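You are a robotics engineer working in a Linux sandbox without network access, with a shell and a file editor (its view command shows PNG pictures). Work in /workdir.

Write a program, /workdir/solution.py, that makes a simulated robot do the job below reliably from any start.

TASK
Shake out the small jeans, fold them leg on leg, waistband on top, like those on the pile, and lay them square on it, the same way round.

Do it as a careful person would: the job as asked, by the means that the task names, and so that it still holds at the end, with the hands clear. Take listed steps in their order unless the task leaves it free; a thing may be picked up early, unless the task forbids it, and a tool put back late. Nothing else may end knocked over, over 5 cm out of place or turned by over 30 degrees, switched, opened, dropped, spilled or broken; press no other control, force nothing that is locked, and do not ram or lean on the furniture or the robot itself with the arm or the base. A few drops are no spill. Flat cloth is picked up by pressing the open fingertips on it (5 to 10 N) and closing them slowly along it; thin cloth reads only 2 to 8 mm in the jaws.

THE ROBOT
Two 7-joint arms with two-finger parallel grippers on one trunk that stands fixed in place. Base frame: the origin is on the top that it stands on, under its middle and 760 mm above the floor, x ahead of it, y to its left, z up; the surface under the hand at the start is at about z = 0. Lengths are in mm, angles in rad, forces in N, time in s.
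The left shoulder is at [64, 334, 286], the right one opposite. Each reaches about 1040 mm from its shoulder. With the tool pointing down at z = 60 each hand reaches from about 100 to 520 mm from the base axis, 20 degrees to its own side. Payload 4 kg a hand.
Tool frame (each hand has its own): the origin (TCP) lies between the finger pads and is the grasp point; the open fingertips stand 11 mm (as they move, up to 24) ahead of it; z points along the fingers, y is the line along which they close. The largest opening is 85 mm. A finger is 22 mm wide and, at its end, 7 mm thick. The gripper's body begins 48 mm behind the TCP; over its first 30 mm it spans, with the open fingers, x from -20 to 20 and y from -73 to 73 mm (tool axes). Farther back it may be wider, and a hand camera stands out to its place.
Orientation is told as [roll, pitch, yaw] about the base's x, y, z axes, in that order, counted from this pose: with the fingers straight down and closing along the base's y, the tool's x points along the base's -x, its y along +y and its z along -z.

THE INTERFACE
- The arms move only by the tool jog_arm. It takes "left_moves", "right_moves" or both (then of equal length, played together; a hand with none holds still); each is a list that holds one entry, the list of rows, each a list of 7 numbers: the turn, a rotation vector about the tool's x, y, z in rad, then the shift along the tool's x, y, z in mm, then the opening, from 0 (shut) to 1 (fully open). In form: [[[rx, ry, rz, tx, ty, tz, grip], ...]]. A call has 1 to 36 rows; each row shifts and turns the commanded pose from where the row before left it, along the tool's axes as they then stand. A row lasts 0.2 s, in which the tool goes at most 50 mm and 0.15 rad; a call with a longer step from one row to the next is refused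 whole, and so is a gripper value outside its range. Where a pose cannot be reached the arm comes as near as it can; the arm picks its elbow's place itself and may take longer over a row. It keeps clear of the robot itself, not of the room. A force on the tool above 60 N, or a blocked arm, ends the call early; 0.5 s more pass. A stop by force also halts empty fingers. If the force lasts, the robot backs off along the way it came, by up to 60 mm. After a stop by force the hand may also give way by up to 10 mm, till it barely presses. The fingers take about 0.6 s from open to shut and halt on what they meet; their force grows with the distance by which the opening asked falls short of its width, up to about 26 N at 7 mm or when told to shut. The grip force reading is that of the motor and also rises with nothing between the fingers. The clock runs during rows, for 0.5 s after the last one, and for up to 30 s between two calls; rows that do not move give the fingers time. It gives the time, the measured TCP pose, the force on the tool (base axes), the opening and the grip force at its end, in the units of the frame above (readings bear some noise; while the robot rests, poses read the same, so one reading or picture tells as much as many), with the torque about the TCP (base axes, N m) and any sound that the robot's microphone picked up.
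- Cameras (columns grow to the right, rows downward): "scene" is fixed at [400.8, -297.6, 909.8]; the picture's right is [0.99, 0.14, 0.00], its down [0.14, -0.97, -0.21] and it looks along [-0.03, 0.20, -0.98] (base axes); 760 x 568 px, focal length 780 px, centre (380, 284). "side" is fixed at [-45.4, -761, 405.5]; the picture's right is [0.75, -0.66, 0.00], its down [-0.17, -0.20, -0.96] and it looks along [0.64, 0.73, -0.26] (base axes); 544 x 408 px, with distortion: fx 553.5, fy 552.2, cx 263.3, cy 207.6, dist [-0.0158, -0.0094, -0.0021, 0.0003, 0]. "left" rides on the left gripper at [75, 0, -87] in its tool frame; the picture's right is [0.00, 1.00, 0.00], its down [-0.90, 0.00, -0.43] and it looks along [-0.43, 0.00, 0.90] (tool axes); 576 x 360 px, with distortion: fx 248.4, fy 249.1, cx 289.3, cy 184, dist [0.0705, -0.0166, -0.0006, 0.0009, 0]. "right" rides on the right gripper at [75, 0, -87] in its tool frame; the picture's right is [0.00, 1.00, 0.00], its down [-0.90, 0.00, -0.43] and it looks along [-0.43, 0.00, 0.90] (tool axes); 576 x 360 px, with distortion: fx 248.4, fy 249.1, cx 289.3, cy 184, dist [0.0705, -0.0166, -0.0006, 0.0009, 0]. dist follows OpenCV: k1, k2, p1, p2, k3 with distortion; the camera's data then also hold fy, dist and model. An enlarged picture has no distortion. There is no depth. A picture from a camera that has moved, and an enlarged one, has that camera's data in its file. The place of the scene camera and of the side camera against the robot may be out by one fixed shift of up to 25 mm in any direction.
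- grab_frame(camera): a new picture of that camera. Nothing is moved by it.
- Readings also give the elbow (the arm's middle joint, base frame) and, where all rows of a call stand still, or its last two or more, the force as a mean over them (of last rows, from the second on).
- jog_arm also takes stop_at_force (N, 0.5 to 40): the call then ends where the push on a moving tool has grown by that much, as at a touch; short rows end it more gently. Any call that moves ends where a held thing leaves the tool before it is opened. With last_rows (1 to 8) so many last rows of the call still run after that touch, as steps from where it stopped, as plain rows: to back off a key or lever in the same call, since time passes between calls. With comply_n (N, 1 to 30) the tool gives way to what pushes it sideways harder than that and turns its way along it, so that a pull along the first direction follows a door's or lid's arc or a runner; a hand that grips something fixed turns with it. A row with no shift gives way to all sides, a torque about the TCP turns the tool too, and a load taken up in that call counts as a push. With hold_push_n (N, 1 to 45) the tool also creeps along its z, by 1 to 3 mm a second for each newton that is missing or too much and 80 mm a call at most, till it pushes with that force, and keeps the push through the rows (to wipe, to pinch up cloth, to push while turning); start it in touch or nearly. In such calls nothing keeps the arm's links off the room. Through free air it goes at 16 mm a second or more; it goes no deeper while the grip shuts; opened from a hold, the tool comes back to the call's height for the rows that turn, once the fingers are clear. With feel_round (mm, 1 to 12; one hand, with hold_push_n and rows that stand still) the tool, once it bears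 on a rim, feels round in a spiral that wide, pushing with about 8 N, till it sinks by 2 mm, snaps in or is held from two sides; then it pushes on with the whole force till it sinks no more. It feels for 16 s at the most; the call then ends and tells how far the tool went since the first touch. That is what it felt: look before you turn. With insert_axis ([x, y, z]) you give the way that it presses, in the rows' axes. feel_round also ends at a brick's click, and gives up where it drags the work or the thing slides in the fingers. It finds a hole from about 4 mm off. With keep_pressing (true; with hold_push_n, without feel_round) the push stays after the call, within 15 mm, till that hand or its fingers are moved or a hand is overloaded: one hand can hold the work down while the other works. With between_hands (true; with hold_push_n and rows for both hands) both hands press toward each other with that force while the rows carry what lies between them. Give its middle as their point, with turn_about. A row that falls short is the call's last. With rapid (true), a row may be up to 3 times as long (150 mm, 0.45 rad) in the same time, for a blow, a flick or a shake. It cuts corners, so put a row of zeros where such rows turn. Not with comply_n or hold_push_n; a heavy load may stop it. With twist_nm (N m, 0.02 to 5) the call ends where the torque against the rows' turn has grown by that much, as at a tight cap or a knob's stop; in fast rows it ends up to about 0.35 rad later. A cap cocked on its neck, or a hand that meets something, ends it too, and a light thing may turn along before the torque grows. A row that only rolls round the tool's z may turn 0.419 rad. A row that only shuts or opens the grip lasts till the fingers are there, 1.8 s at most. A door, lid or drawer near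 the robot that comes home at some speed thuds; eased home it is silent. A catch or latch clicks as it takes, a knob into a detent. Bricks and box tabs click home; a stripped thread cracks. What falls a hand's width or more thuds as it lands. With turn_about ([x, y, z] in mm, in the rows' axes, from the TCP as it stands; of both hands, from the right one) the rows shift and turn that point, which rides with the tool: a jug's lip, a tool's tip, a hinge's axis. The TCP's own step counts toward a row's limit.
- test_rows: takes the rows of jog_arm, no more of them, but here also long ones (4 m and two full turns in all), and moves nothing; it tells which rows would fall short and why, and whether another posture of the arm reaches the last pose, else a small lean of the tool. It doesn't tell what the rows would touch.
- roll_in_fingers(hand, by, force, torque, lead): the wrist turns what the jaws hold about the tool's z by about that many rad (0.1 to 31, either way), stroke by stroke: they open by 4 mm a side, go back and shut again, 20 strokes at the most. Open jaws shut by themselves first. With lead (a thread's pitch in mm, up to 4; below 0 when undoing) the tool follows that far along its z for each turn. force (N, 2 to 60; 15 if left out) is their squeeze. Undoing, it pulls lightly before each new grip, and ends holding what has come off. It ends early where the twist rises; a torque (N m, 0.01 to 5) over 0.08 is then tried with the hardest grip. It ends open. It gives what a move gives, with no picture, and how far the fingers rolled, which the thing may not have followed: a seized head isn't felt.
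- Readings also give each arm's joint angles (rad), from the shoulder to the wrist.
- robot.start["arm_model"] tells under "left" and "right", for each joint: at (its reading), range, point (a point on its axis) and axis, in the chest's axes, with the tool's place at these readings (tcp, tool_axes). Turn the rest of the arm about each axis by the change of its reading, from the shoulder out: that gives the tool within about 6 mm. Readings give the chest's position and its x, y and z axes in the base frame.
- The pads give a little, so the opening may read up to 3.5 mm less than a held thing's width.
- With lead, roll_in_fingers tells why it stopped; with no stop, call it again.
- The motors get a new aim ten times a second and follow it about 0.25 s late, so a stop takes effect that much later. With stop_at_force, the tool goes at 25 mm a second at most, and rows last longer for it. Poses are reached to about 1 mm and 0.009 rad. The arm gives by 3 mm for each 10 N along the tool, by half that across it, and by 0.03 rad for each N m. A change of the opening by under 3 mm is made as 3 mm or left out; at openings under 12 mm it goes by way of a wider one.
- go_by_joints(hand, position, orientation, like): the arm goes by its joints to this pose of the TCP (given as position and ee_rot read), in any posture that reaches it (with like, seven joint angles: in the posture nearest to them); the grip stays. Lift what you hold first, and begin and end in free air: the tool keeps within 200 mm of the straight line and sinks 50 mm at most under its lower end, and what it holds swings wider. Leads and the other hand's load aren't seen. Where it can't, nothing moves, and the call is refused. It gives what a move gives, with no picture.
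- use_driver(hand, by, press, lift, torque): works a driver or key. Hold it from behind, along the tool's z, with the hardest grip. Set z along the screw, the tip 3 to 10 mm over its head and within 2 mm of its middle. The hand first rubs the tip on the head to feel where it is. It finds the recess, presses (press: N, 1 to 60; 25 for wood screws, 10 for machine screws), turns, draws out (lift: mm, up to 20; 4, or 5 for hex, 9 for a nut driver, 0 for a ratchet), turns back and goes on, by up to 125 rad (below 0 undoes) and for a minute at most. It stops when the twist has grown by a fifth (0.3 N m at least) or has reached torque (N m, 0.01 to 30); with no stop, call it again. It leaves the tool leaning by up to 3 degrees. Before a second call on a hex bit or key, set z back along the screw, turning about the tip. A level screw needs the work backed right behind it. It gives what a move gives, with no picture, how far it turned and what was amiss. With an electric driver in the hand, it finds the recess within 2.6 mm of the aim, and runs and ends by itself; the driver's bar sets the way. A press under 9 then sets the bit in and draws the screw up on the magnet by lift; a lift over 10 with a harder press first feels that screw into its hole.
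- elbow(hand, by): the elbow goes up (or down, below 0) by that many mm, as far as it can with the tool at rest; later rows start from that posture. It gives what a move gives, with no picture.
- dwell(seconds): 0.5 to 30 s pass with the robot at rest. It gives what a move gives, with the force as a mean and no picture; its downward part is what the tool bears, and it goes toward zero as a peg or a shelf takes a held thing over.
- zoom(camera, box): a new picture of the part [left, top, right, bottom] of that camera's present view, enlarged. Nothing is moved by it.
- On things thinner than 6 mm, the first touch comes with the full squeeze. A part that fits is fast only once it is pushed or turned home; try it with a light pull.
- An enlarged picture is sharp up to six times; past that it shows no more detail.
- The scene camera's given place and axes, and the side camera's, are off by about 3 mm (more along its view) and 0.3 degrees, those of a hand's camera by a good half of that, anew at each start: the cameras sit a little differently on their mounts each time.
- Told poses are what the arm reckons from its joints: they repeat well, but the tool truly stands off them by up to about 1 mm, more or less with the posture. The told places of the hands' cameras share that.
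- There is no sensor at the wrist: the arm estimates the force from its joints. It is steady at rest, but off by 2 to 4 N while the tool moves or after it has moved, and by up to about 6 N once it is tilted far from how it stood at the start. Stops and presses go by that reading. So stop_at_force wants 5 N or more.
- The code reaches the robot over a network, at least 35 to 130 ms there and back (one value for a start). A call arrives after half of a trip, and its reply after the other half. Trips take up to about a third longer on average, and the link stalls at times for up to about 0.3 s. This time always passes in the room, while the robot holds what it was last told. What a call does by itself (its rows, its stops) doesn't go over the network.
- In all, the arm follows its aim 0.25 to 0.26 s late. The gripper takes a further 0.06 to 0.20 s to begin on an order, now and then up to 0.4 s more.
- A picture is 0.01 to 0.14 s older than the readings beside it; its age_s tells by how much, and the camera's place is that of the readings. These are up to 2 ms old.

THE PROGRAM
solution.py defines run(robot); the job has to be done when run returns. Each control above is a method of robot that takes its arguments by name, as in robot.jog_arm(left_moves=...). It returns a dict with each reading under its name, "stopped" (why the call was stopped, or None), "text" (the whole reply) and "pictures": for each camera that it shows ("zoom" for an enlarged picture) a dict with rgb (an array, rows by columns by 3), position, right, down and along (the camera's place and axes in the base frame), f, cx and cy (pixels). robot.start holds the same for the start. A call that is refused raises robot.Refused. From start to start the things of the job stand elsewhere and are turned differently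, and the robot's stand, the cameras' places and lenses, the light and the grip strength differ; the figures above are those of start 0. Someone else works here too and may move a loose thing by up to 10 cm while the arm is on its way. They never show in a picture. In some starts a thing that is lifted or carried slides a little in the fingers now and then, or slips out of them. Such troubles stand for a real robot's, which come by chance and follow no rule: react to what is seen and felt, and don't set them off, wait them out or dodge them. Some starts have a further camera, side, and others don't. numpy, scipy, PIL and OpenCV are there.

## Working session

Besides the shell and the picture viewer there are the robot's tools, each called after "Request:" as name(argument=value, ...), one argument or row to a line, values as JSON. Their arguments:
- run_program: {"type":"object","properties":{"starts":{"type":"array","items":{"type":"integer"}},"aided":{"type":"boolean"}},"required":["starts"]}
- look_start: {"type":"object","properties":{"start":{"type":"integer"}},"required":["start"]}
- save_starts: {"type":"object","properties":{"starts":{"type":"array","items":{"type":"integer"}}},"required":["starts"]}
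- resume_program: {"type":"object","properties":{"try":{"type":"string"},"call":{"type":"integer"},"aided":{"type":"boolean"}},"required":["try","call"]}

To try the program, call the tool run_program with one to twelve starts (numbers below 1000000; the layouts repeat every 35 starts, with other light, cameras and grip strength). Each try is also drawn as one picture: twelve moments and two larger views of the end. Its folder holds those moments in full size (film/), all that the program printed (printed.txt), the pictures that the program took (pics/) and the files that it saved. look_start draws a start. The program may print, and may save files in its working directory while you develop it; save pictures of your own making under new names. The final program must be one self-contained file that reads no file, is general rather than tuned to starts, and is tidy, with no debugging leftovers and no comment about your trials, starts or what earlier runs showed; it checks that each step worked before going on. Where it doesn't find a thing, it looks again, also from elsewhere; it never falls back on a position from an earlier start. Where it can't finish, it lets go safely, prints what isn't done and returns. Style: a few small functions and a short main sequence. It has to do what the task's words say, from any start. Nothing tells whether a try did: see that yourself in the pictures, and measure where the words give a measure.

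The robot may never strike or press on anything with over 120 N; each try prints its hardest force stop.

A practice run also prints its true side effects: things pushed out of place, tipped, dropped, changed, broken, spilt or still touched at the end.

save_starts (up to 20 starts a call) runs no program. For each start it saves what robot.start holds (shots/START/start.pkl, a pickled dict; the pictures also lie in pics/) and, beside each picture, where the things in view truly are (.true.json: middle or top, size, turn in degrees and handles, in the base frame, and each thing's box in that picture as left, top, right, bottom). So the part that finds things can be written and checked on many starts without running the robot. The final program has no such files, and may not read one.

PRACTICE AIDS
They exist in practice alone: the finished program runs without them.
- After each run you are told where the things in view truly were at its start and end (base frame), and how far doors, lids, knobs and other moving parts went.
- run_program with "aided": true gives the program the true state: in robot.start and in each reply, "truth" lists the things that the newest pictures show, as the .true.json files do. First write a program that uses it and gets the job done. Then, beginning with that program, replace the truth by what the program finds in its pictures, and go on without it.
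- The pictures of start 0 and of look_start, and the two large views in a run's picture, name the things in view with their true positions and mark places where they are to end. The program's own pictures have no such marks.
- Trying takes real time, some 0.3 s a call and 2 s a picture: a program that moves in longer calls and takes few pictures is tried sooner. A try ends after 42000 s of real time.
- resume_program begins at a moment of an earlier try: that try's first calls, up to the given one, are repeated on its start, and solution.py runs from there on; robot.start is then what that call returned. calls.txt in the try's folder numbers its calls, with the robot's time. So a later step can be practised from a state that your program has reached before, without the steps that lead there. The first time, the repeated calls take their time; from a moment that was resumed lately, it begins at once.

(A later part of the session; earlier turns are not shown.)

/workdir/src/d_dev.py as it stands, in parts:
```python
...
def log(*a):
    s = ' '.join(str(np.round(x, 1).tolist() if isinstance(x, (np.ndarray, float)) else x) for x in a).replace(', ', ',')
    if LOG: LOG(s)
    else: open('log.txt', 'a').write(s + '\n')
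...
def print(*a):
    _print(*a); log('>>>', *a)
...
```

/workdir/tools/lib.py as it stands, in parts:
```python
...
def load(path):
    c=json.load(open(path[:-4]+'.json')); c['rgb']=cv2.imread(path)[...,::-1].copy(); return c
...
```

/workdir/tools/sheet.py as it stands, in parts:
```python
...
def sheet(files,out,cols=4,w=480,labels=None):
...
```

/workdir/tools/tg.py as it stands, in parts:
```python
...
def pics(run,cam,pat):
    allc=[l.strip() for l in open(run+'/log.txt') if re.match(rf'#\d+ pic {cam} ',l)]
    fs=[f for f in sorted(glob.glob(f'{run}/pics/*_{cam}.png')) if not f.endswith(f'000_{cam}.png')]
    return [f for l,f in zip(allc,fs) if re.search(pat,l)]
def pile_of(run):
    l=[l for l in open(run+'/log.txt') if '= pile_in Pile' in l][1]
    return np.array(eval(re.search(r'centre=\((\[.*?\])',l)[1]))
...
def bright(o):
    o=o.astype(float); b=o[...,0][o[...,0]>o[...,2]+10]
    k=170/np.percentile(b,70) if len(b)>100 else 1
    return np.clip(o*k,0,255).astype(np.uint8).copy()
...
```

View /workdir/viz/a.png

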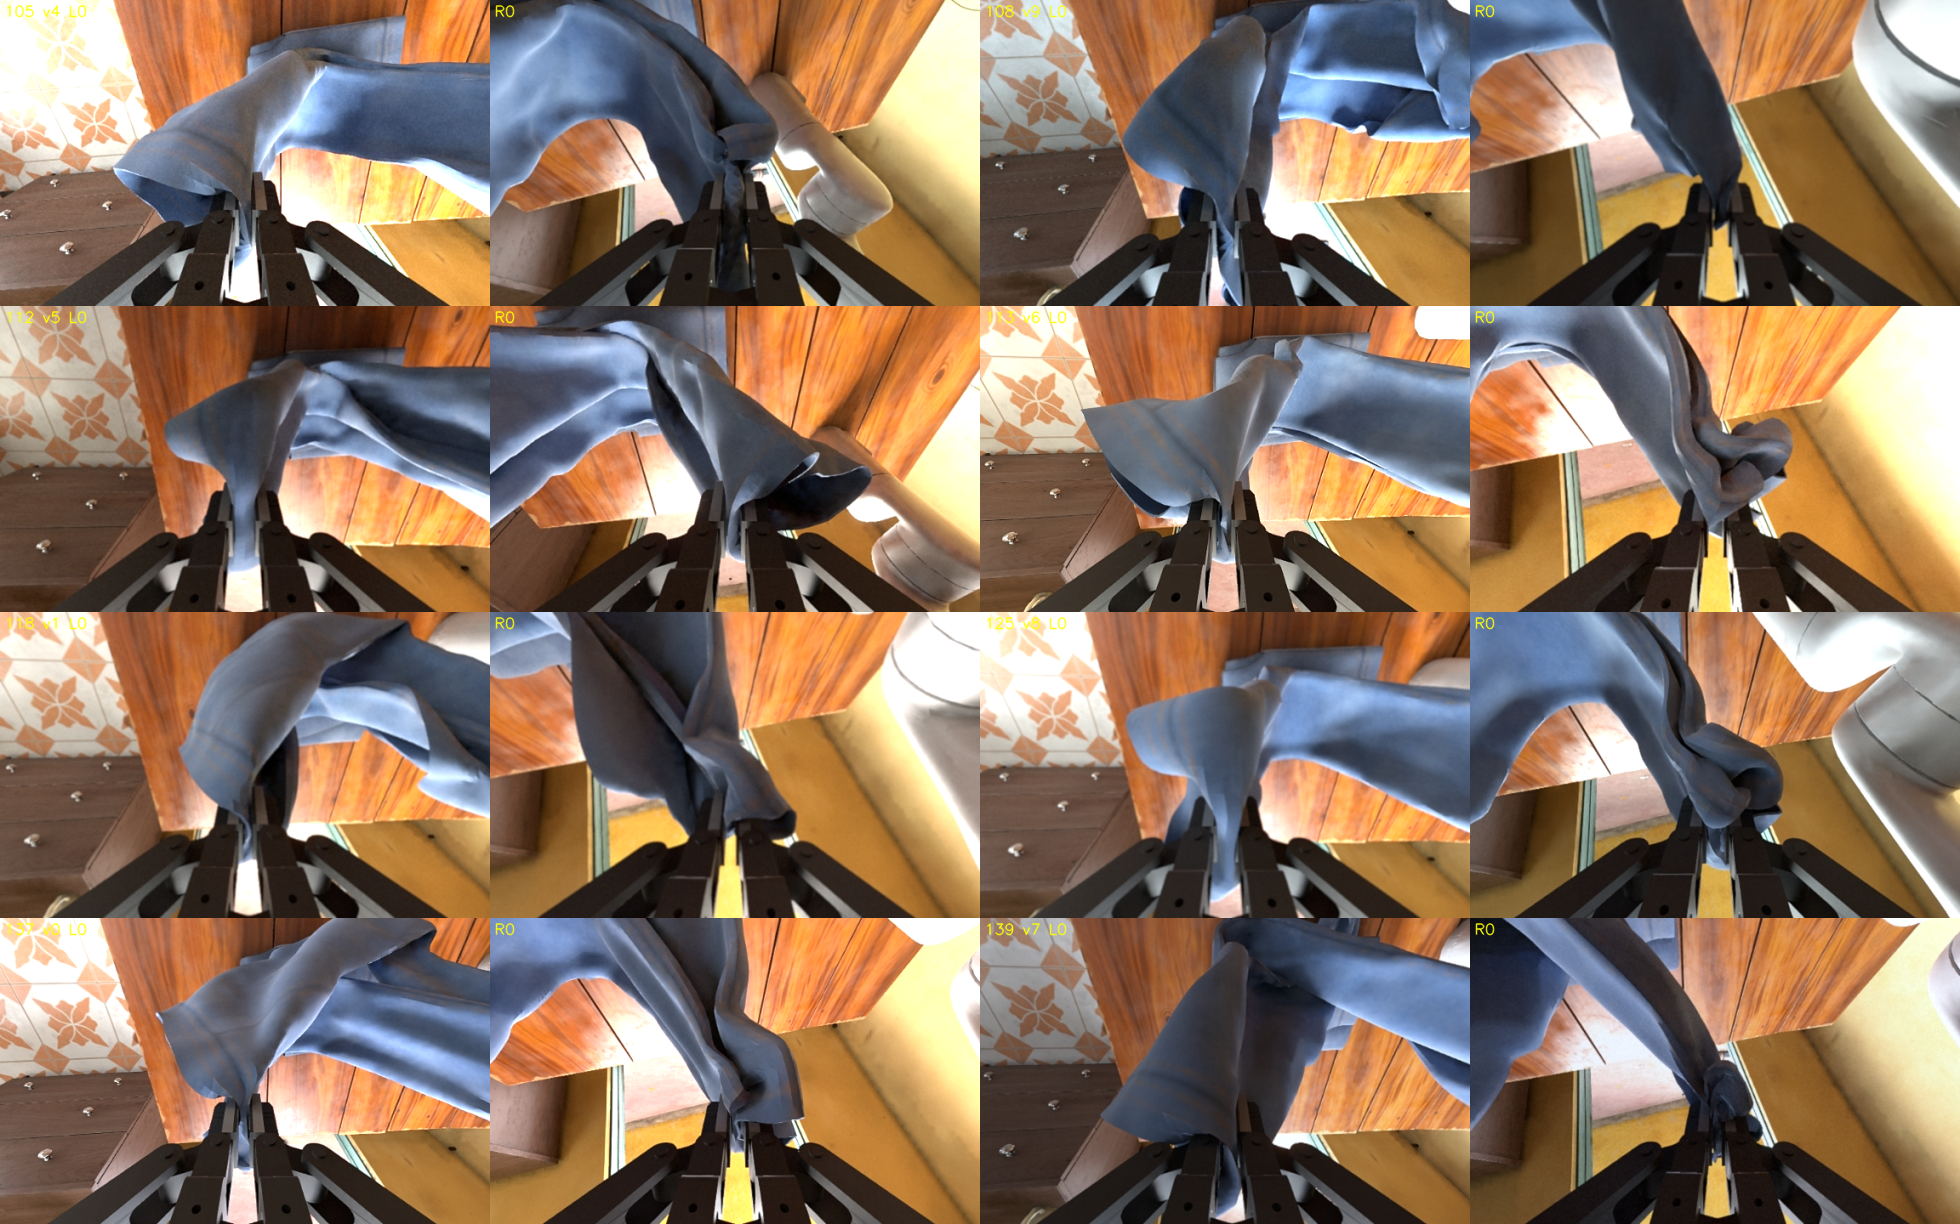

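```bash
cd /workdir; cat > /tmp/s7.py <<'E'
import sys; sys.path.insert(0,'/workdir/tools')
from tg import *
ims=[];lab=[]
def crop(f,c,R=190,z=80):
    p=load(f); A=np.array([p['right'],p['down'],p['along']]); l=A@(np.array([c[0],c[1],z])-p['position'])
    if l[2]<0: return None
    u,v,r=p['cx']+p['f']*l[0]/l[2],p['cy']+p['f']*l[1]/l[2],p['f']*R/l[2]
    M=np.array([[240/r,0,240-u*240/r],[0,240/r,240-v*240/r]]); return bright(cv2.warpAffine(cv2.imread(f),M,(480,480),flags=cv2.INTER_CUBIC))
for n in (125,112,113):
    r=f'/workdir/runs/012_start{n}'; c=pile_of(r)
    for cam,pat,k in (('left','find_pile',1),('left','overhang',-1),('right','overhang',-1),('side','overhang',-1)):
        ims.append(crop(pics(r,cam,pat)[k],c)); lab.append(f'{n} {cam} {pat}')
sheet(ims,'/workdir/viz/a.png',4,480,lab)
E
python3 /tmp/s7.py; grep -h '   strip' runs/012_*/log.txt | cut -c1-200 | head -20; python3 - <<'E'
import re,collections
d=collections.OrderedDict(); t0=r0=0
for l in open('/workdir/runs/012_start137/log.txt'):
    m=re.match(r'#\d+ \[([\d.]+)/(\d+)\] (\S+)',l)
    if m:
        k=m[3].split('.'); k=k[0]+'.'+('pinch' if 'pinch' in k else 'shake' if 'shake' in k[1:] else 'look' if 'swing' in k else 'lay' if 'shake_and_lay' in k else 'other')
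        a=d.setdefault(k,[0,0]); a[0]+=float(m[1])-t0; a[1]+=int(m[2])-r0; t0,r0=float(m[1]),int(m[2])
print({k:(round(v[0]),v[1]) for k,v in d.items()})
E
```

```text
   strip 190.1 [[-69.1,-77.1,-95.1,-105.1,-119.1,-115.0,-111.1,-111.0,-111.1],[63.0,63.0,69.0,63.0,51.0,43.0,35.0,25.0,15.0]]
   strip 201.6 [[-77.1,-87.5,-97.8,-108.4,-120.9,-115.4,-95.7,-98.0,-88.4],[69.2,77.0,80.6,76.0,73.3,65.2,58.9,50.4,42.3]]
   strip 204.0 [[-35.1,-78.9,-91.4,-103.4,-113.5,-111.5,-89.7,-93.7,-85.8],[67.7,77.6,83.6,87.5,84.9,74.8,66.7,53.1,44.6]]
   strip 204.5 [[-72.5,-82.1,-93.8,-105.3,-114.7,-112.1,-89.4,-92.9,-87.8],[69.8,76.5,85.2,87.9,82.2,72.9,63.1,51.9,42.7]]
   strip 192.0 [[-70.8,-73.9,-85.2,-98.6,-100.6,-97.3,-92.7,-95.9,-101.2],[71.9,76.9,85.7,87.7,79.4,68.1,73.1,81.9,88.7]]
   strip 189.9 [[-76.9,-82.7,-92.6,-98.5,-104.4,-98.2,-86.1,-84.0,-77.8],[71.2,79.3,81.4,81.5,69.7,59.8,53.9,58.0,60.2]]
   strip 199.7 [[-78.0,-93.6,-107.5,-116.6,-120.8,-112.4,-98.1,-97.8,-91.0],[66.9,72.9,75.4,59.3,64.0,56.6,58.9,57.3,53.6]]
   strip 196.1 [[-76.1,-82.5,-94.0,-100.6,-111.4,-106.0,-70.4,-87.2,-81.8],[70.8,78.1,81.5,80.1,63.7,56.9,56.1,46.1,45.5]]
   strip 193.0 [[-78.1,-90.8,-101.2,-104.6,-110.3,-103.7,-87.1,-80.5,-76.0],[69.7,78.2,79.9,71.1,71.1,69.8,68.2,65.2,59.8]]
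   strip 197.8 [[-76.7,-89.6,-102.6,-104.3,-111.3,-104.3,-89.5,-82.3,-75.4],[73.1,76.0,82.5,72.8,74.7,69.7,66.5,64.6,58.5]]
   strip 195.4 [[-78.7,-91.0,-101.2,-102.8,-109.6,-100.0,-88.6,-81.2,-75.6],[71.3,80.2,82.3,75.6,75.0,70.0,65.4,60.4,56.3]]
   strip 192.5 [[-75.7,-102.2,-109.1,-120.4,-111.3,-92.2,-87.1,-79.9,-76.8],[65.0,72.1,70.8,70.3,64.9,58.4,53.5,64.6,65.7]]
   strip 200.7 [[-87.5,-91.4,-101.2,-109.2,-101.0,-88.8,-86.7,-78.6,-76.4],[76.9,89.0,87.1,85.2,75.3,63.4,53.6,67.8,69.8]]
   strip 201.2 [[-88.6,-91.9,-99.9,-107.5,-101.1,-88.7,-86.4,-79.9,-75.5],[77.9,90.2,90.4,81.0,71.3,59.5,54.1,66.5,68.8]]
   strip 189.1 [[-76.5,-83.3,-94.4,-101.7,-110.7,-105.8,-94.8,-91.9,-90.9],[70.2,73.1,72.1,68.8,74.0,67.0,61.8,54.8,49.3]]
   strip 193.3 [[-75.8,-80.5,-93.1,-99.4,-104.0,-96.4,-86.8,-93.2,-103.6],[70.4,82.0,85.7,85.0,68.7,60.3,58.0,53.5,51.0]]
   strip 193.6 [[-52.0,-77.8,-94.3,-102.0,-108.4,-100.5,-84.6,-100.6,-106.6],[68.8,78.7,84.6,84.6,70.4,61.8,56.3,54.0,52.2]]
   strip 192.3 [[-50.5,-75.6,-91.3,-97.0,-102.4,-95.9,-79.2,-98.8,-104.2],[70.5,81.0,87.3,88.1,74.4,66.5,63.1,58.3,60.5]]
{'park.look': (16, 34), 'find_pile.look': (2, 5), 'open_waist.look': (12, 31), 'open_waist.pinch': (22, 787), 'open_waist.other': (19, 665), 'open_waist.lay': (11, 397), 'open_waist.shake': (30, 987), 'shake_out.look': (21, 96), 'shake_out.pinch': (23, 543), 'shake_out.other': (9, 250), 'shake_out.lay': (22, 651), 'shake_out.shake': (32, 758), 'fold_legs.pinch': (14, 298), 'fold_legs.other': (9, 260), 'follow_pile.look': (3, 8), 'lift_strip.look': (8, 29), 'lift_strip.pinch': (8, 182), 'lift_strip.other': (2, 70), 'stack.other': (28, 883), 'overhang.look': (5, 18)}
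```

View /workdir/viz/a.png

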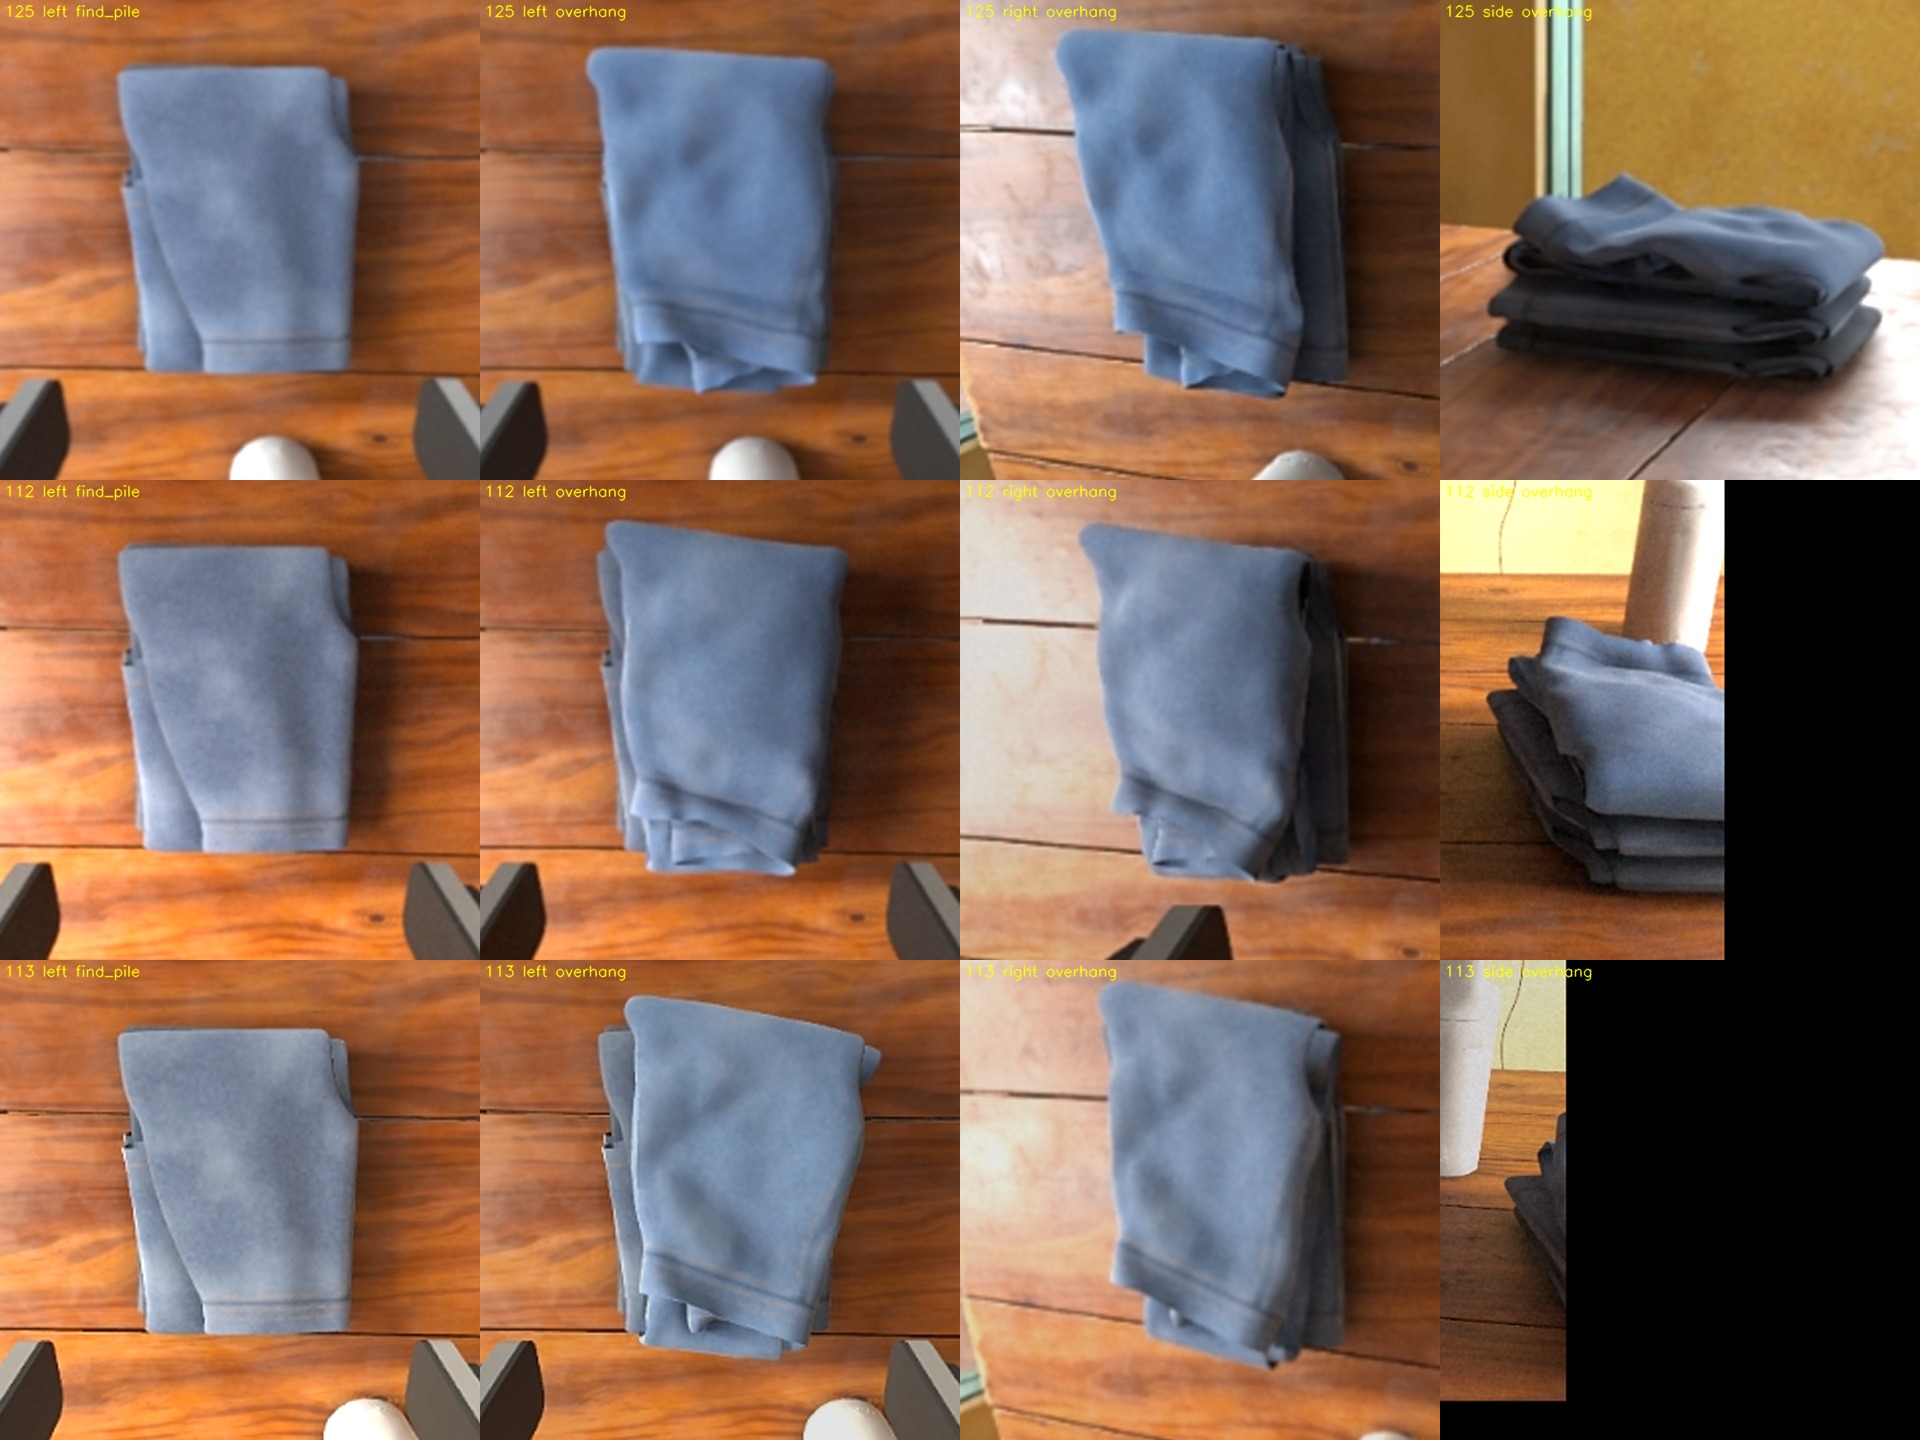

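```bash
cd /workdir; wc -l src/*; cat src/c_task.py
```

```text
  340 src/a_arms.py
  151 src/b_vision.py
  413 src/c_task.py
   74 src/d_dev.py
    9 src/e_vary.py
  987 total
# ---------------------------------------------------------------- handling cloth

PUSH = 7
LEFT_REACH = -460  # the least y at which the left hand can lay cloth down
LAY_LENGTH = 730
ATTEMPTS = 5
HEM_SPREAD = 105
SHAKE = [(0, 90, 0, 0)]
TAUT = 3
WAIST_EDGE = 60
FOLD_HEIGHT = 18
DEEP_GRIP = (64, 42)
LAST = (45, 40, 60)

# The jeans folded leg on leg: the middles of both ends, the angle of the line between these against
# the centre fold, and how far the middle of the whole width lies left of the waist's middle.
Strip = namedtuple('Strip', 'waist hem slant bulge')


def touch(arms, spots, gap, wishes=None, z=4):
    """Presses open fingertips on the cloth. spots: hand -> (place, line of closing)."""
    poses = pinch_poses(spots, wishes or {})
    arms.move(480, True, **{h: [p._replace(at=raised(p.at, z + 100), gap=gap)] for h, p in poses.items()})
    arms.move(240, True, **{h: [Pose(raised(p.at, z + 2 + 11 * np.sin(norm(p.lean))))] for h, p in poses.items()})
    arms.rest(4, spots, hold_push_n=PUSH)


def pinch(arms, edges, gap, inset, one_sided=False, wishes=None, z=4):
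    """Pinches cloth by its edges (hand -> point, way into the cloth). One-sided, the inner finger keeps its place."""
    touch(arms, {h: (at + inset * way, way) for h, (at, way) in edges.items()}, gap, wishes, z)
    gaps = np.r_[np.linspace(gap, 0, int(np.ceil(gap / 7)) + 1)[1:], 0, 0]
    shifts = one_sided * (gap - np.maximum(gaps, 6)) / 2
    arms.play({h: [arms.pose(h)._replace(at=arms.pose(h).at + shift * raised(way), gap=g) for g, shift in zip(gaps, shifts)]
               for h, (_, way) in edges.items()}, hold_push_n=PUSH)


def lift_clear(arms, hands):
    arms.move(300, **{h: [arms.shifted(h, 50 * UP), arms.shifted(h, 110 * UP)._replace(gap=FULL)] for h in hands})


def release(arms, hands):
    arms.play({h: [arms.pose(h)._replace(gap=50)] for h in hands})
    lift_clear(arms, hands)


def stroke_out(arms, ways, gap, length):
    """Lets go of edges that curl up into the jaws: the finger behind stays put, then strokes them out along the ways."""
    arms.play({h: [arms.pose(h)._replace(gap=14)] for h in ways})
    keys = {}
    for hand, way in ways.items():
        line = arms.turn(hand).apply((0, 1, 0))
        aside = raised((gap / 2 - 7) * abs(line[:2] @ way) * way, (gap / 2 + 7) * abs(line[2]))
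        keys[hand] = [arms.shifted(hand, aside)._replace(gap=gap), arms.shifted(hand, aside + raised(length * way))]
    arms.move(70, **keys)
    lift_clear(arms, ways)


def beyond(pile, points):
    """How far points lie outside the pile."""
    return (np.abs((points - pile.centre) @ np.array([pile.along, left_of(pile.along)]).T) - pile.half).max(-1)


def clear_inset(pile, edges, gap, inset):
    """An inset, no less than the one given, at which the open fingers miss the pile."""
    insets = np.arange(inset, inset + 60, 3)
    clear = np.all([beyond(pile, at + insets[:, None] * way) > gap / 2 + 35 for at, way in edges.values()], 0)
    check(clear.any(), 'the jeans lie against the pile')
    return insets[clear][0]


def take(arms, pile, find, gap=50, inset=35, **how):
    """Pinches the edges that find() gives and lifts them a little; looks and pinches again after a miss."""
    for _ in range(3):
        edges = find(arms, pile)
        pinch(arms, edges, gap, clear_inset(pile, edges, gap, inset), **how)
        if all(map(arms.holds, edges)):
            try:
                return arms.move(240, **{h: [arms.shifted(h, 40 * UP)] for h in edges})
            except Trouble as trouble:
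                print('Pinching again:', trouble)
        release(arms, edges)
    raise Trouble('the fingers do not catch the cloth')


def park(arms):
    for hand in HANDS:
        with suppress(arms.robot.Refused):
            arms.swing(hand, look_pose(hand, np.array([450, 330 * SIDE[hand]])))


def put_down(arms, pile):
    """Lays whatever hangs from the hands on the free part of the table, lets go and takes the hands away."""
    hanging = [h for h in HANDS if arms.holds(h) and arms.pose(h).at[2] > 100]
    y = max(pile.centre[1] - 620, -420)
    keys = {h: [look_pose(h, np.array([450, y + 450 * SIDE[h]]))] for h in HANDS if not arms.holds(h)}
    for hand in hanging:
        x = 420 + 120 * SIDE[hand] * (len(hanging) - 1)
        keys[hand] = [Pose((x, y + 150, np.clip(arms.pose(hand).at[2], 300, 750)), 0., UPRIGHT), Pose((x, y, 50))]
    with suppress(Trouble, arms.robot.Refused):
        if hanging:
            arms.move(240, **keys)
    with suppress(Trouble, arms.robot.Refused):
        arms.play({h: [arms.pose(h)._replace(gap=FULL)] * 2 for h in HANDS})
        low = {h: [arms.shifted(h, 130 * UP)] for h in HANDS if arms.pose(h).at[2] < 200}
        if low:
            arms.move(240, **low)
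    park(arms)


# ---------------------------------------------------------------- looking

def above(pile):
    """The spot from which the left hand sees the pile best."""
    return np.maximum(pile.centre + 50 * X, (340, -np.inf))


def find_pile(arms, spots):
    """Looks for the pile from the given spots in turn, then closely from above it."""
    for spot in spots:
        picture, = arms.look(left=np.array(spot))
        pile = pile_in(picture)
        if pile:
            picture, = arms.look(360, left=above(pile))
            pile = pile_in(picture)
        if pile:
            turned = stitching(picture, pile, 1) > 2 * max(stitching(picture, pile, -1), .04)
            return pile._replace(along=-pile.along) if turned else pile
    raise Trouble('the pile is not in sight')


def follow_pile(arms, pile):
    """The pile as it stands now."""
    seen = pile_in(arms.look(360, left=above(pile))[0]) or pile
    return seen._replace(along=seen.along * np.sign(seen.along @ pile.along))


def lane(pile):
    """The x of the line beside the pile along which the jeans are laid out."""
    return min(pile.centre[0] + 125, 400)


def scan(arms, pile, z=6, x=None):
    """The jeans as both hands see them along the lane, or along another x."""
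    x, y = (x or lane(pile)) + 35, pile.centre[1]
    return jeans_in(arms.look(left=np.array([x, y - 250]), right=np.array([x, y - 740])), pile, z)


def find_loose_end(arms, pile):
    tip, way = loose_end(scan(arms, pile, 15, max(scan(arms, pile)[:, 0].mean(), 350)))
    arms.look(left=np.array([450, max(tip[1], 0) + 330]))
    return {'right': (tip + 25 * way, left_of(unit(outward('right', tip))))}


def find_tail(arms, pile, spot):
    end, way = leg_end(jeans_in(arms.look(left=spot), pile), Y)
    check(end[1] > arms.pose('right').at[1] + 120, 'no leg trails on the table')
    return {'left': (end, -way)}


def find_waist(arms, pile):
    normal, near, far = waist_edge(scan(arms, pile), Y)
    check(205 < distance(near, far) < 285, 'the waistband does not lie open')
    inward = 38 * toward(near, far)
    return {'right': (near + inward, -normal), 'left': (far - inward, -normal)}


def find_hems(arms, pile):
    points = scan(arms, pile)
    depth = points[:, 1].max() - points[:, 1]
    band = points[(depth > 150) & (depth < 230), 0]
    check(len(band) and np.ptp(band) > 170, 'the legs do not lie side by side')
    side = np.sign(points[:, 0] - (band.min() + band.max()) / 2)
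    ends = {h: leg_end(points[(side == SIDE[h]) & (depth < 300)], Y) for h in HANDS}
    check(abs(ends['left'][0] - ends['right'][0])[1] < 120, 'the legs do not lie side by side')
    return {h: (end, -way) for h, (end, way) in ends.items()}


def lies_flat(points):
    """Whether a patch has the length and, all along, the width of jeans that lie open, waist toward the pile."""
    normal, near, far = waist_edge(points, Y)
    depth = ((near + far) / 2 - points) @ normal
    least = {30: 245, 100: 298, 160: 312, 380: 255, 460: 235, 540: 220, 620: 190}
    widths = np.array([(np.abs(depth - station) < 10).sum() * CELL ** 2 / 20 for station in least])
    log('   flat', depth.max(), widths, np.degrees(heading(normal)))
    return 655 < depth.max() < 760 and widths[0] < 305 and all(widths > .8 * np.array(list(least.values())))


def find_fold(arms, pile):
    """For each hand, a point on the outer seam of the far leg and its match on the near leg."""
    points = scan(arms, pile)
    check(lies_flat(points), 'the jeans do not lie flat')
    normal, near, far = waist_edge(points, Y)
    middle, across = (near + far) / 2, left_of(-normal)
    goal, start = middle - WAIST_EDGE * normal + spans(points, middle, -normal, [WAIST_EDGE]).T * across
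    near_hem, far_hem = (points[np.argmax(points @ (side * across - normal))] for side in (-1, 1))
    hem = far_hem + 25 * toward(far_hem, start)
    return {'left': (start, goal), 'right': (hem, goal + (distance(start, hem) + TAUT) * toward(goal, near_hem))}


def find_strip(arms, pile):
    points = scan(arms, pile, 10)
    waist, hem = (leg_end(points, way)[0] for way in (Y, -Y))
    check(645 < distance(waist, hem) < 770, 'the legs do not lie on each other')
    stations = np.arange(20, 520, 20)[:, None]
    edges = spans(points, waist, toward(waist, hem), stations[:, 0])
    slant = min(np.arange(0, .1, .01), key=lambda s: abs(np.ptp(edges - s * stations) - 2 * pile.half[1] + 8))
    edges -= slant * stations
    log('   strip', np.ptp(edges), edges[::3].T)
    check(np.ptp(edges) < 225, 'the legs do not lie on each other')
    return Strip(waist, hem, slant, (edges.min() + edges.max()) / 2)


# ---------------------------------------------------------------- the steps

def shake(arms):
    """Jerks both hands to and fro, then lets the jeans come to rest."""
    rest = {h: arms.pose(h) for h in HANDS}
    rows = [rest]
    for offset in SHAKE + [(0, 0, 0)] * 8:
        row = {h: pose._replace(at=pose.at + offset) for h, pose in rest.items()}
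        for hand, other in (HANDS[::-1], HANDS) * any(offset):
            row[hand] = eased(hand, row[hand], posture(other, *row[other][:3])[0])
        for hand, last in rows[-1].items():
            step = row[hand].lean - last.lean
            row[hand] = row[hand]._replace(lean=last.lean + step * min(1, .42 / norm(step)[0]))
        rows.append(row)
    log('   crowd', max(np.sqrt(crowding(*(posture(h, *row[h][:3])[0] for h in HANDS))) for row in rows))
    arms.play({h: [row[h] for row in rows[1:]] for h in HANDS}, rapid=True)


def shake_and_lay(arms, pile, half, start=None):
    """Lifts the jeans with the hands side by side, shakes them and lays them along the lane, away from the pile."""
    def along_lane(hand, y, z, lean):
        yaw = np.pi * np.round(arms.pose(hand).yaw / np.pi)
        return Pose(np.array([lane(pile) + half * SIDE[hand], y, z]), yaw, lean * Y * (hand == 'right'))

    check(all(map(arms.holds, HANDS)), 'the jeans slipped from a hand')
    beside = pile.centre[1] - 70
    start = start or beside
    end = max(start - LAY_LENGTH, LEFT_REACH)
    arms.move(350, **{h: [arms.shifted(h, 100 * UP * (arms.pose(h).at[2] < 200)), along_lane(h, beside, 745, 1.1),
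                          along_lane(h, start, 745, 1.1)] for h in HANDS})
    shake(arms)
    extra(arms, 'hang', 'side')
    last = np.array([end + 60, 62 + LAY_LENGTH - start + end, .1])
    bend = np.array([start - 175, 605, .6])
    for path in ([(start - 60, 670, .9), bend, (bend + last) / 2], [last, (end, 12, 0)]):
        arms.move(220, **{h: [along_lane(h, *place) for place in path] for h in HANDS})
        arms.raise_elbow('right')


def open_waist(arms, pile):
    """Trails the jeans from one end, takes the leg that hung lowest as well, and lays them out by these two."""
    take(arms, pile, find_loose_end, 60, 0, z=8)
    y = min(-420, pile.centre[1] - 560)
    spot = np.array([480, y + 300])
    for height in (1065, 765):
        top = np.array([410, y + 480, height])
        way = outward('right', top)
        arms.move(400, right=[arms.shifted('right', 160 * UP * (height > 1000)), Pose(top, way, 1.9 * unit(way))],
                  left=[Pose(), look_pose('left', np.array([450, 400]))])
        arms.rest(3, ['right'])
        arms.move(200, right=[Pose(top - (0, 130, 50)), Pose(top - (0, 480, 210), 0., 1.42 * unit(-.7))],
                  left=[Pose(), look_pose('left', spot)])
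        with suppress(Trouble):
            take(arms, pile, partial(find_tail, spot=spot))
        if arms.holds('left') or not arms.holds('right'):
            break
    arms.move(350, right=[Pose((540, y + 190, 770), 0., 1.3 * X)], left=[arms.shifted('left', raised(60 * Y, 170))])
    shake_and_lay(arms, pile, 130)
    release(arms, HANDS)


def lay_by_hems(arms, pile):
    """Lays the jeans out with the waistband beside the pile. One hand draws them on where two cannot reach."""
    take(arms, pile, find_hems)
    start = max(pile.centre[1] - 70, LEFT_REACH + LAY_LENGTH)
    short = start - pile.centre[1] + 70
    shake_and_lay(arms, pile, 75 if short > 30 else HEM_SPREAD, start)
    stroke_out(arms, {h: -Y for h in HANDS}, 40, 40)
    if short > 30:
        arms.look(left=np.array([lane(pile) + 35, pile.centre[1] - 150]))
        touch(arms, {'right': (np.array([lane(pile), LEFT_REACH + 10]), X)}, FULL)
        now = arms.pose('right')
        steps = np.linspace(0, short, int(short / 20) + 2)[1:]
        arms.play({'right': [now._replace(at=now.at - (0, y, 0)) for y in steps]}, hold_push_n=10)
        lift_clear(arms, ['right'])


def shake_out(arms, pile):
    """Shakes the jeans by the waistband, which untwists the legs, then by the hems, until they lie flat."""
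    for _ in range(3):
        take(arms, pile, find_waist)
        shake_and_lay(arms, pile, distance(*(arms.pose(h).at for h in HANDS)) / 2 - 2)
        release(arms, HANDS)
        lay_by_hems(arms, pile)
        if lies_flat(scan(arms, pile)):
            return
        print('Shaking again: the jeans do not lie flat')
        cap(arms)
    raise Trouble('the jeans do not come to lie flat')


def fold_legs(arms, pile):
    """Turns the far leg over onto the near one."""
    ends = {}

    def edges(*_):
        ends.update(find_fold(arms, pile))
        return {h: (start, toward(start, goal)) for h, (start, goal) in ends.items()}

    take(arms, pile, edges, 44, 5, one_sided=True)
    keys = {}
    for hand, (start, goal) in ends.items():
        way, start = toward(start, goal), arms.pose(hand).at[:2]
        reach = distance(start, goal) / 2
        keys[hand] = [Pose(raised(start + .7 * reach * way, .8 * reach - 10)),
                      Pose(raised(goal - (22 + .7 * reach) * way, .8 * reach + 5), None, UPRIGHT),
                      Pose(raised(goal - 22 * way, FOLD_HEIGHT))]
    arms.move(160, **keys)
    stroke_out(arms, {h: toward(*ends[h]) for h in HANDS}, 40, 28)


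def lift_strip(arms, pile):
    """Takes the folded jeans by both ends, through all layers."""
    gap, inset = DEEP_GRIP
    lean = -np.clip((distance(pile.centre, SHOULDER['right'][:2]) - 580) / 330, 0, .7) * X
    for _ in range(3):
        strip = find_strip(arms, pile)
        way = toward(strip.waist, strip.hem)
        edges = {'left': (strip.waist, way), 'right': (strip.hem, -way)}
        inset = clear_inset(pile, edges, gap, inset)
        pinch(arms, edges, gap, inset, True, {'right': lean}, 8)
        pinched = {h: arms.pose(h) for h in HANDS}
        if all(map(arms.holds, HANDS)):
            arms.move(240, **{h: [arms.shifted(h, raised(SIDE[h] * 150 * way, 200))] for h in HANDS})
            left_behind = [denim_at(arms.picture(h), end + SIDE[h] * 50 * way) for h, end in zip(HANDS, strip)]
            if not any(left_behind) and arms.now['left_grip_width'] > 5:
                return strip, inset + gap / 2, pinched
            arms.move(200, **{h: [pose._replace(at=pose.at + 15 * UP)] for h, pose in pinched.items()})
        print('Pinching again: the fingers have not caught all layers')
        stroke_out(arms, {h: -SIDE[h] * way for h in HANDS}, 45, 45)
        gap, inset = gap + 8, inset + 4
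    raise Trouble('the fingers do not catch both legs')


def stack(arms, pile, strip, held, pinched):
    """Lowers the middle of the strip onto the pile, then folds the hems in and the waistband over them."""
    def on_pile(x, y, z):
        return raised(pile.centre + x * pile.along + y * left_of(pile.along), PILE_TOP + z)

    def hanging(hand, reach, drop=0):
        """Where a hand holds its half of the strip over the pile, reach away from the strip's middle."""
        return on_pile(12 + SIDE[hand] * reach, side(368 - SIDE[hand] * reach) - sway[hand], height[hand] - drop)

    def side(station):
        return strip.bulge + strip.slant * station

    length, way = distance(strip.waist, strip.hem), toward(strip.hem, strip.waist)
    slack = {'left': 368 - held, 'right': length - 378 - held}
    reach = {h: 48 * np.arcsinh(slack[h] / 48) for h in HANDS}
    height = {h: np.hypot(slack[h], 48) - 48 for h in HANDS}
    turn = wrap(heading(pile.along) - heading(way) - strip.slant)
    lean = {h: norm(pinched[h].lean) * unit(heading(pinched[h].lean) + turn) for h in HANDS}
    middle, sway = sum(arms.pose(h).at[:2] for h in HANDS) / 2, dict.fromkeys(HANDS, 0)
    arms.move(240, **{h: [Pose(raised(middle + SIDE[h] * reach[h] * way, height[h] + 115)),
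                          Pose(raised((middle + pile.centre) / 2 + SIDE[h] * reach[h] * unit(heading(way) + turn / 2),
                                      height[h] + 115), pinched[h].yaw + turn / 2),
                          Pose(hanging(h, reach[h], -37), pinched[h].yaw + turn, lean[h])] for h in HANDS})
    sway = {h: 40 * (arms.pose(h).lean - lean[h]) @ left_of(pile.along) for h in HANDS}
    log('   sway', sway, lean)
    arms.play({h: [arms.pose(h)._replace(at=hanging(h, reach[h], -37))] * 5 for h in HANDS})
    extra(arms, 'U', 'side', 'left', 'right')
    arms.move(120, left=[Pose(hanging('left', reach['left'])), Pose(hanging('left', 185, 75))],
              right=[Pose(hanging('right', reach['right'])), Pose(hanging('right', reach['right'], 65))])
    arms.move(140, right=[Pose(on_pile(length - 652 - held, side(length - held), 26))])
    stroke_out(arms, {'right': pile.along}, 40, 50)
    arms.move(400, right=[look_pose('right', pile.centre + 60 * X - 290 * Y)])
    extra(arms, 'hems', 'right')
    gap, z, stroke = LAST
    arms.move(140, left=[Pose(on_pile(100, side(held), height['left'] - 50)), Pose(on_pile(held - 122, side(held), z))])
    extra(arms, 'held', 'right')
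    stroke_out(arms, {'left': -pile.along}, gap, stroke)


def overhang(arms, pile):
    """How far anything sticks out over the edges that the pile had."""
    picture, = arms.look(360, left=above(pile))
    found = patches([picture], PILE_TOP + 5)
    check(found, 'the pile is not in sight')
    return beyond(pile, min(found, key=lambda patch: distance(patch.mean(0), pile.centre))).max()


def attempt(arms, pile):
    open_waist(arms, pile)
    shake_out(arms, pile)
    fold_legs(arms, pile)
    pile = follow_pile(arms, pile)
    stack(arms, pile, *lift_strip(arms, pile))
    print('The jeans lie on the pile and stick out by %.0f mm.' % overhang(arms, pile))


def run(robot):
    arms = Arms(robot)
    park(arms)
    pile = find_pile(arms, [(450, 330), (500, 80), (450, 550)])
    for _ in range(ATTEMPTS):
        try:
            return attempt(arms, pile)
        except (Trouble, robot.Refused) as trouble:
            print('Starting again:', trouble)
            put_down(arms, pile)
    print('Not done: the jeans are not folded and stacked.')
```

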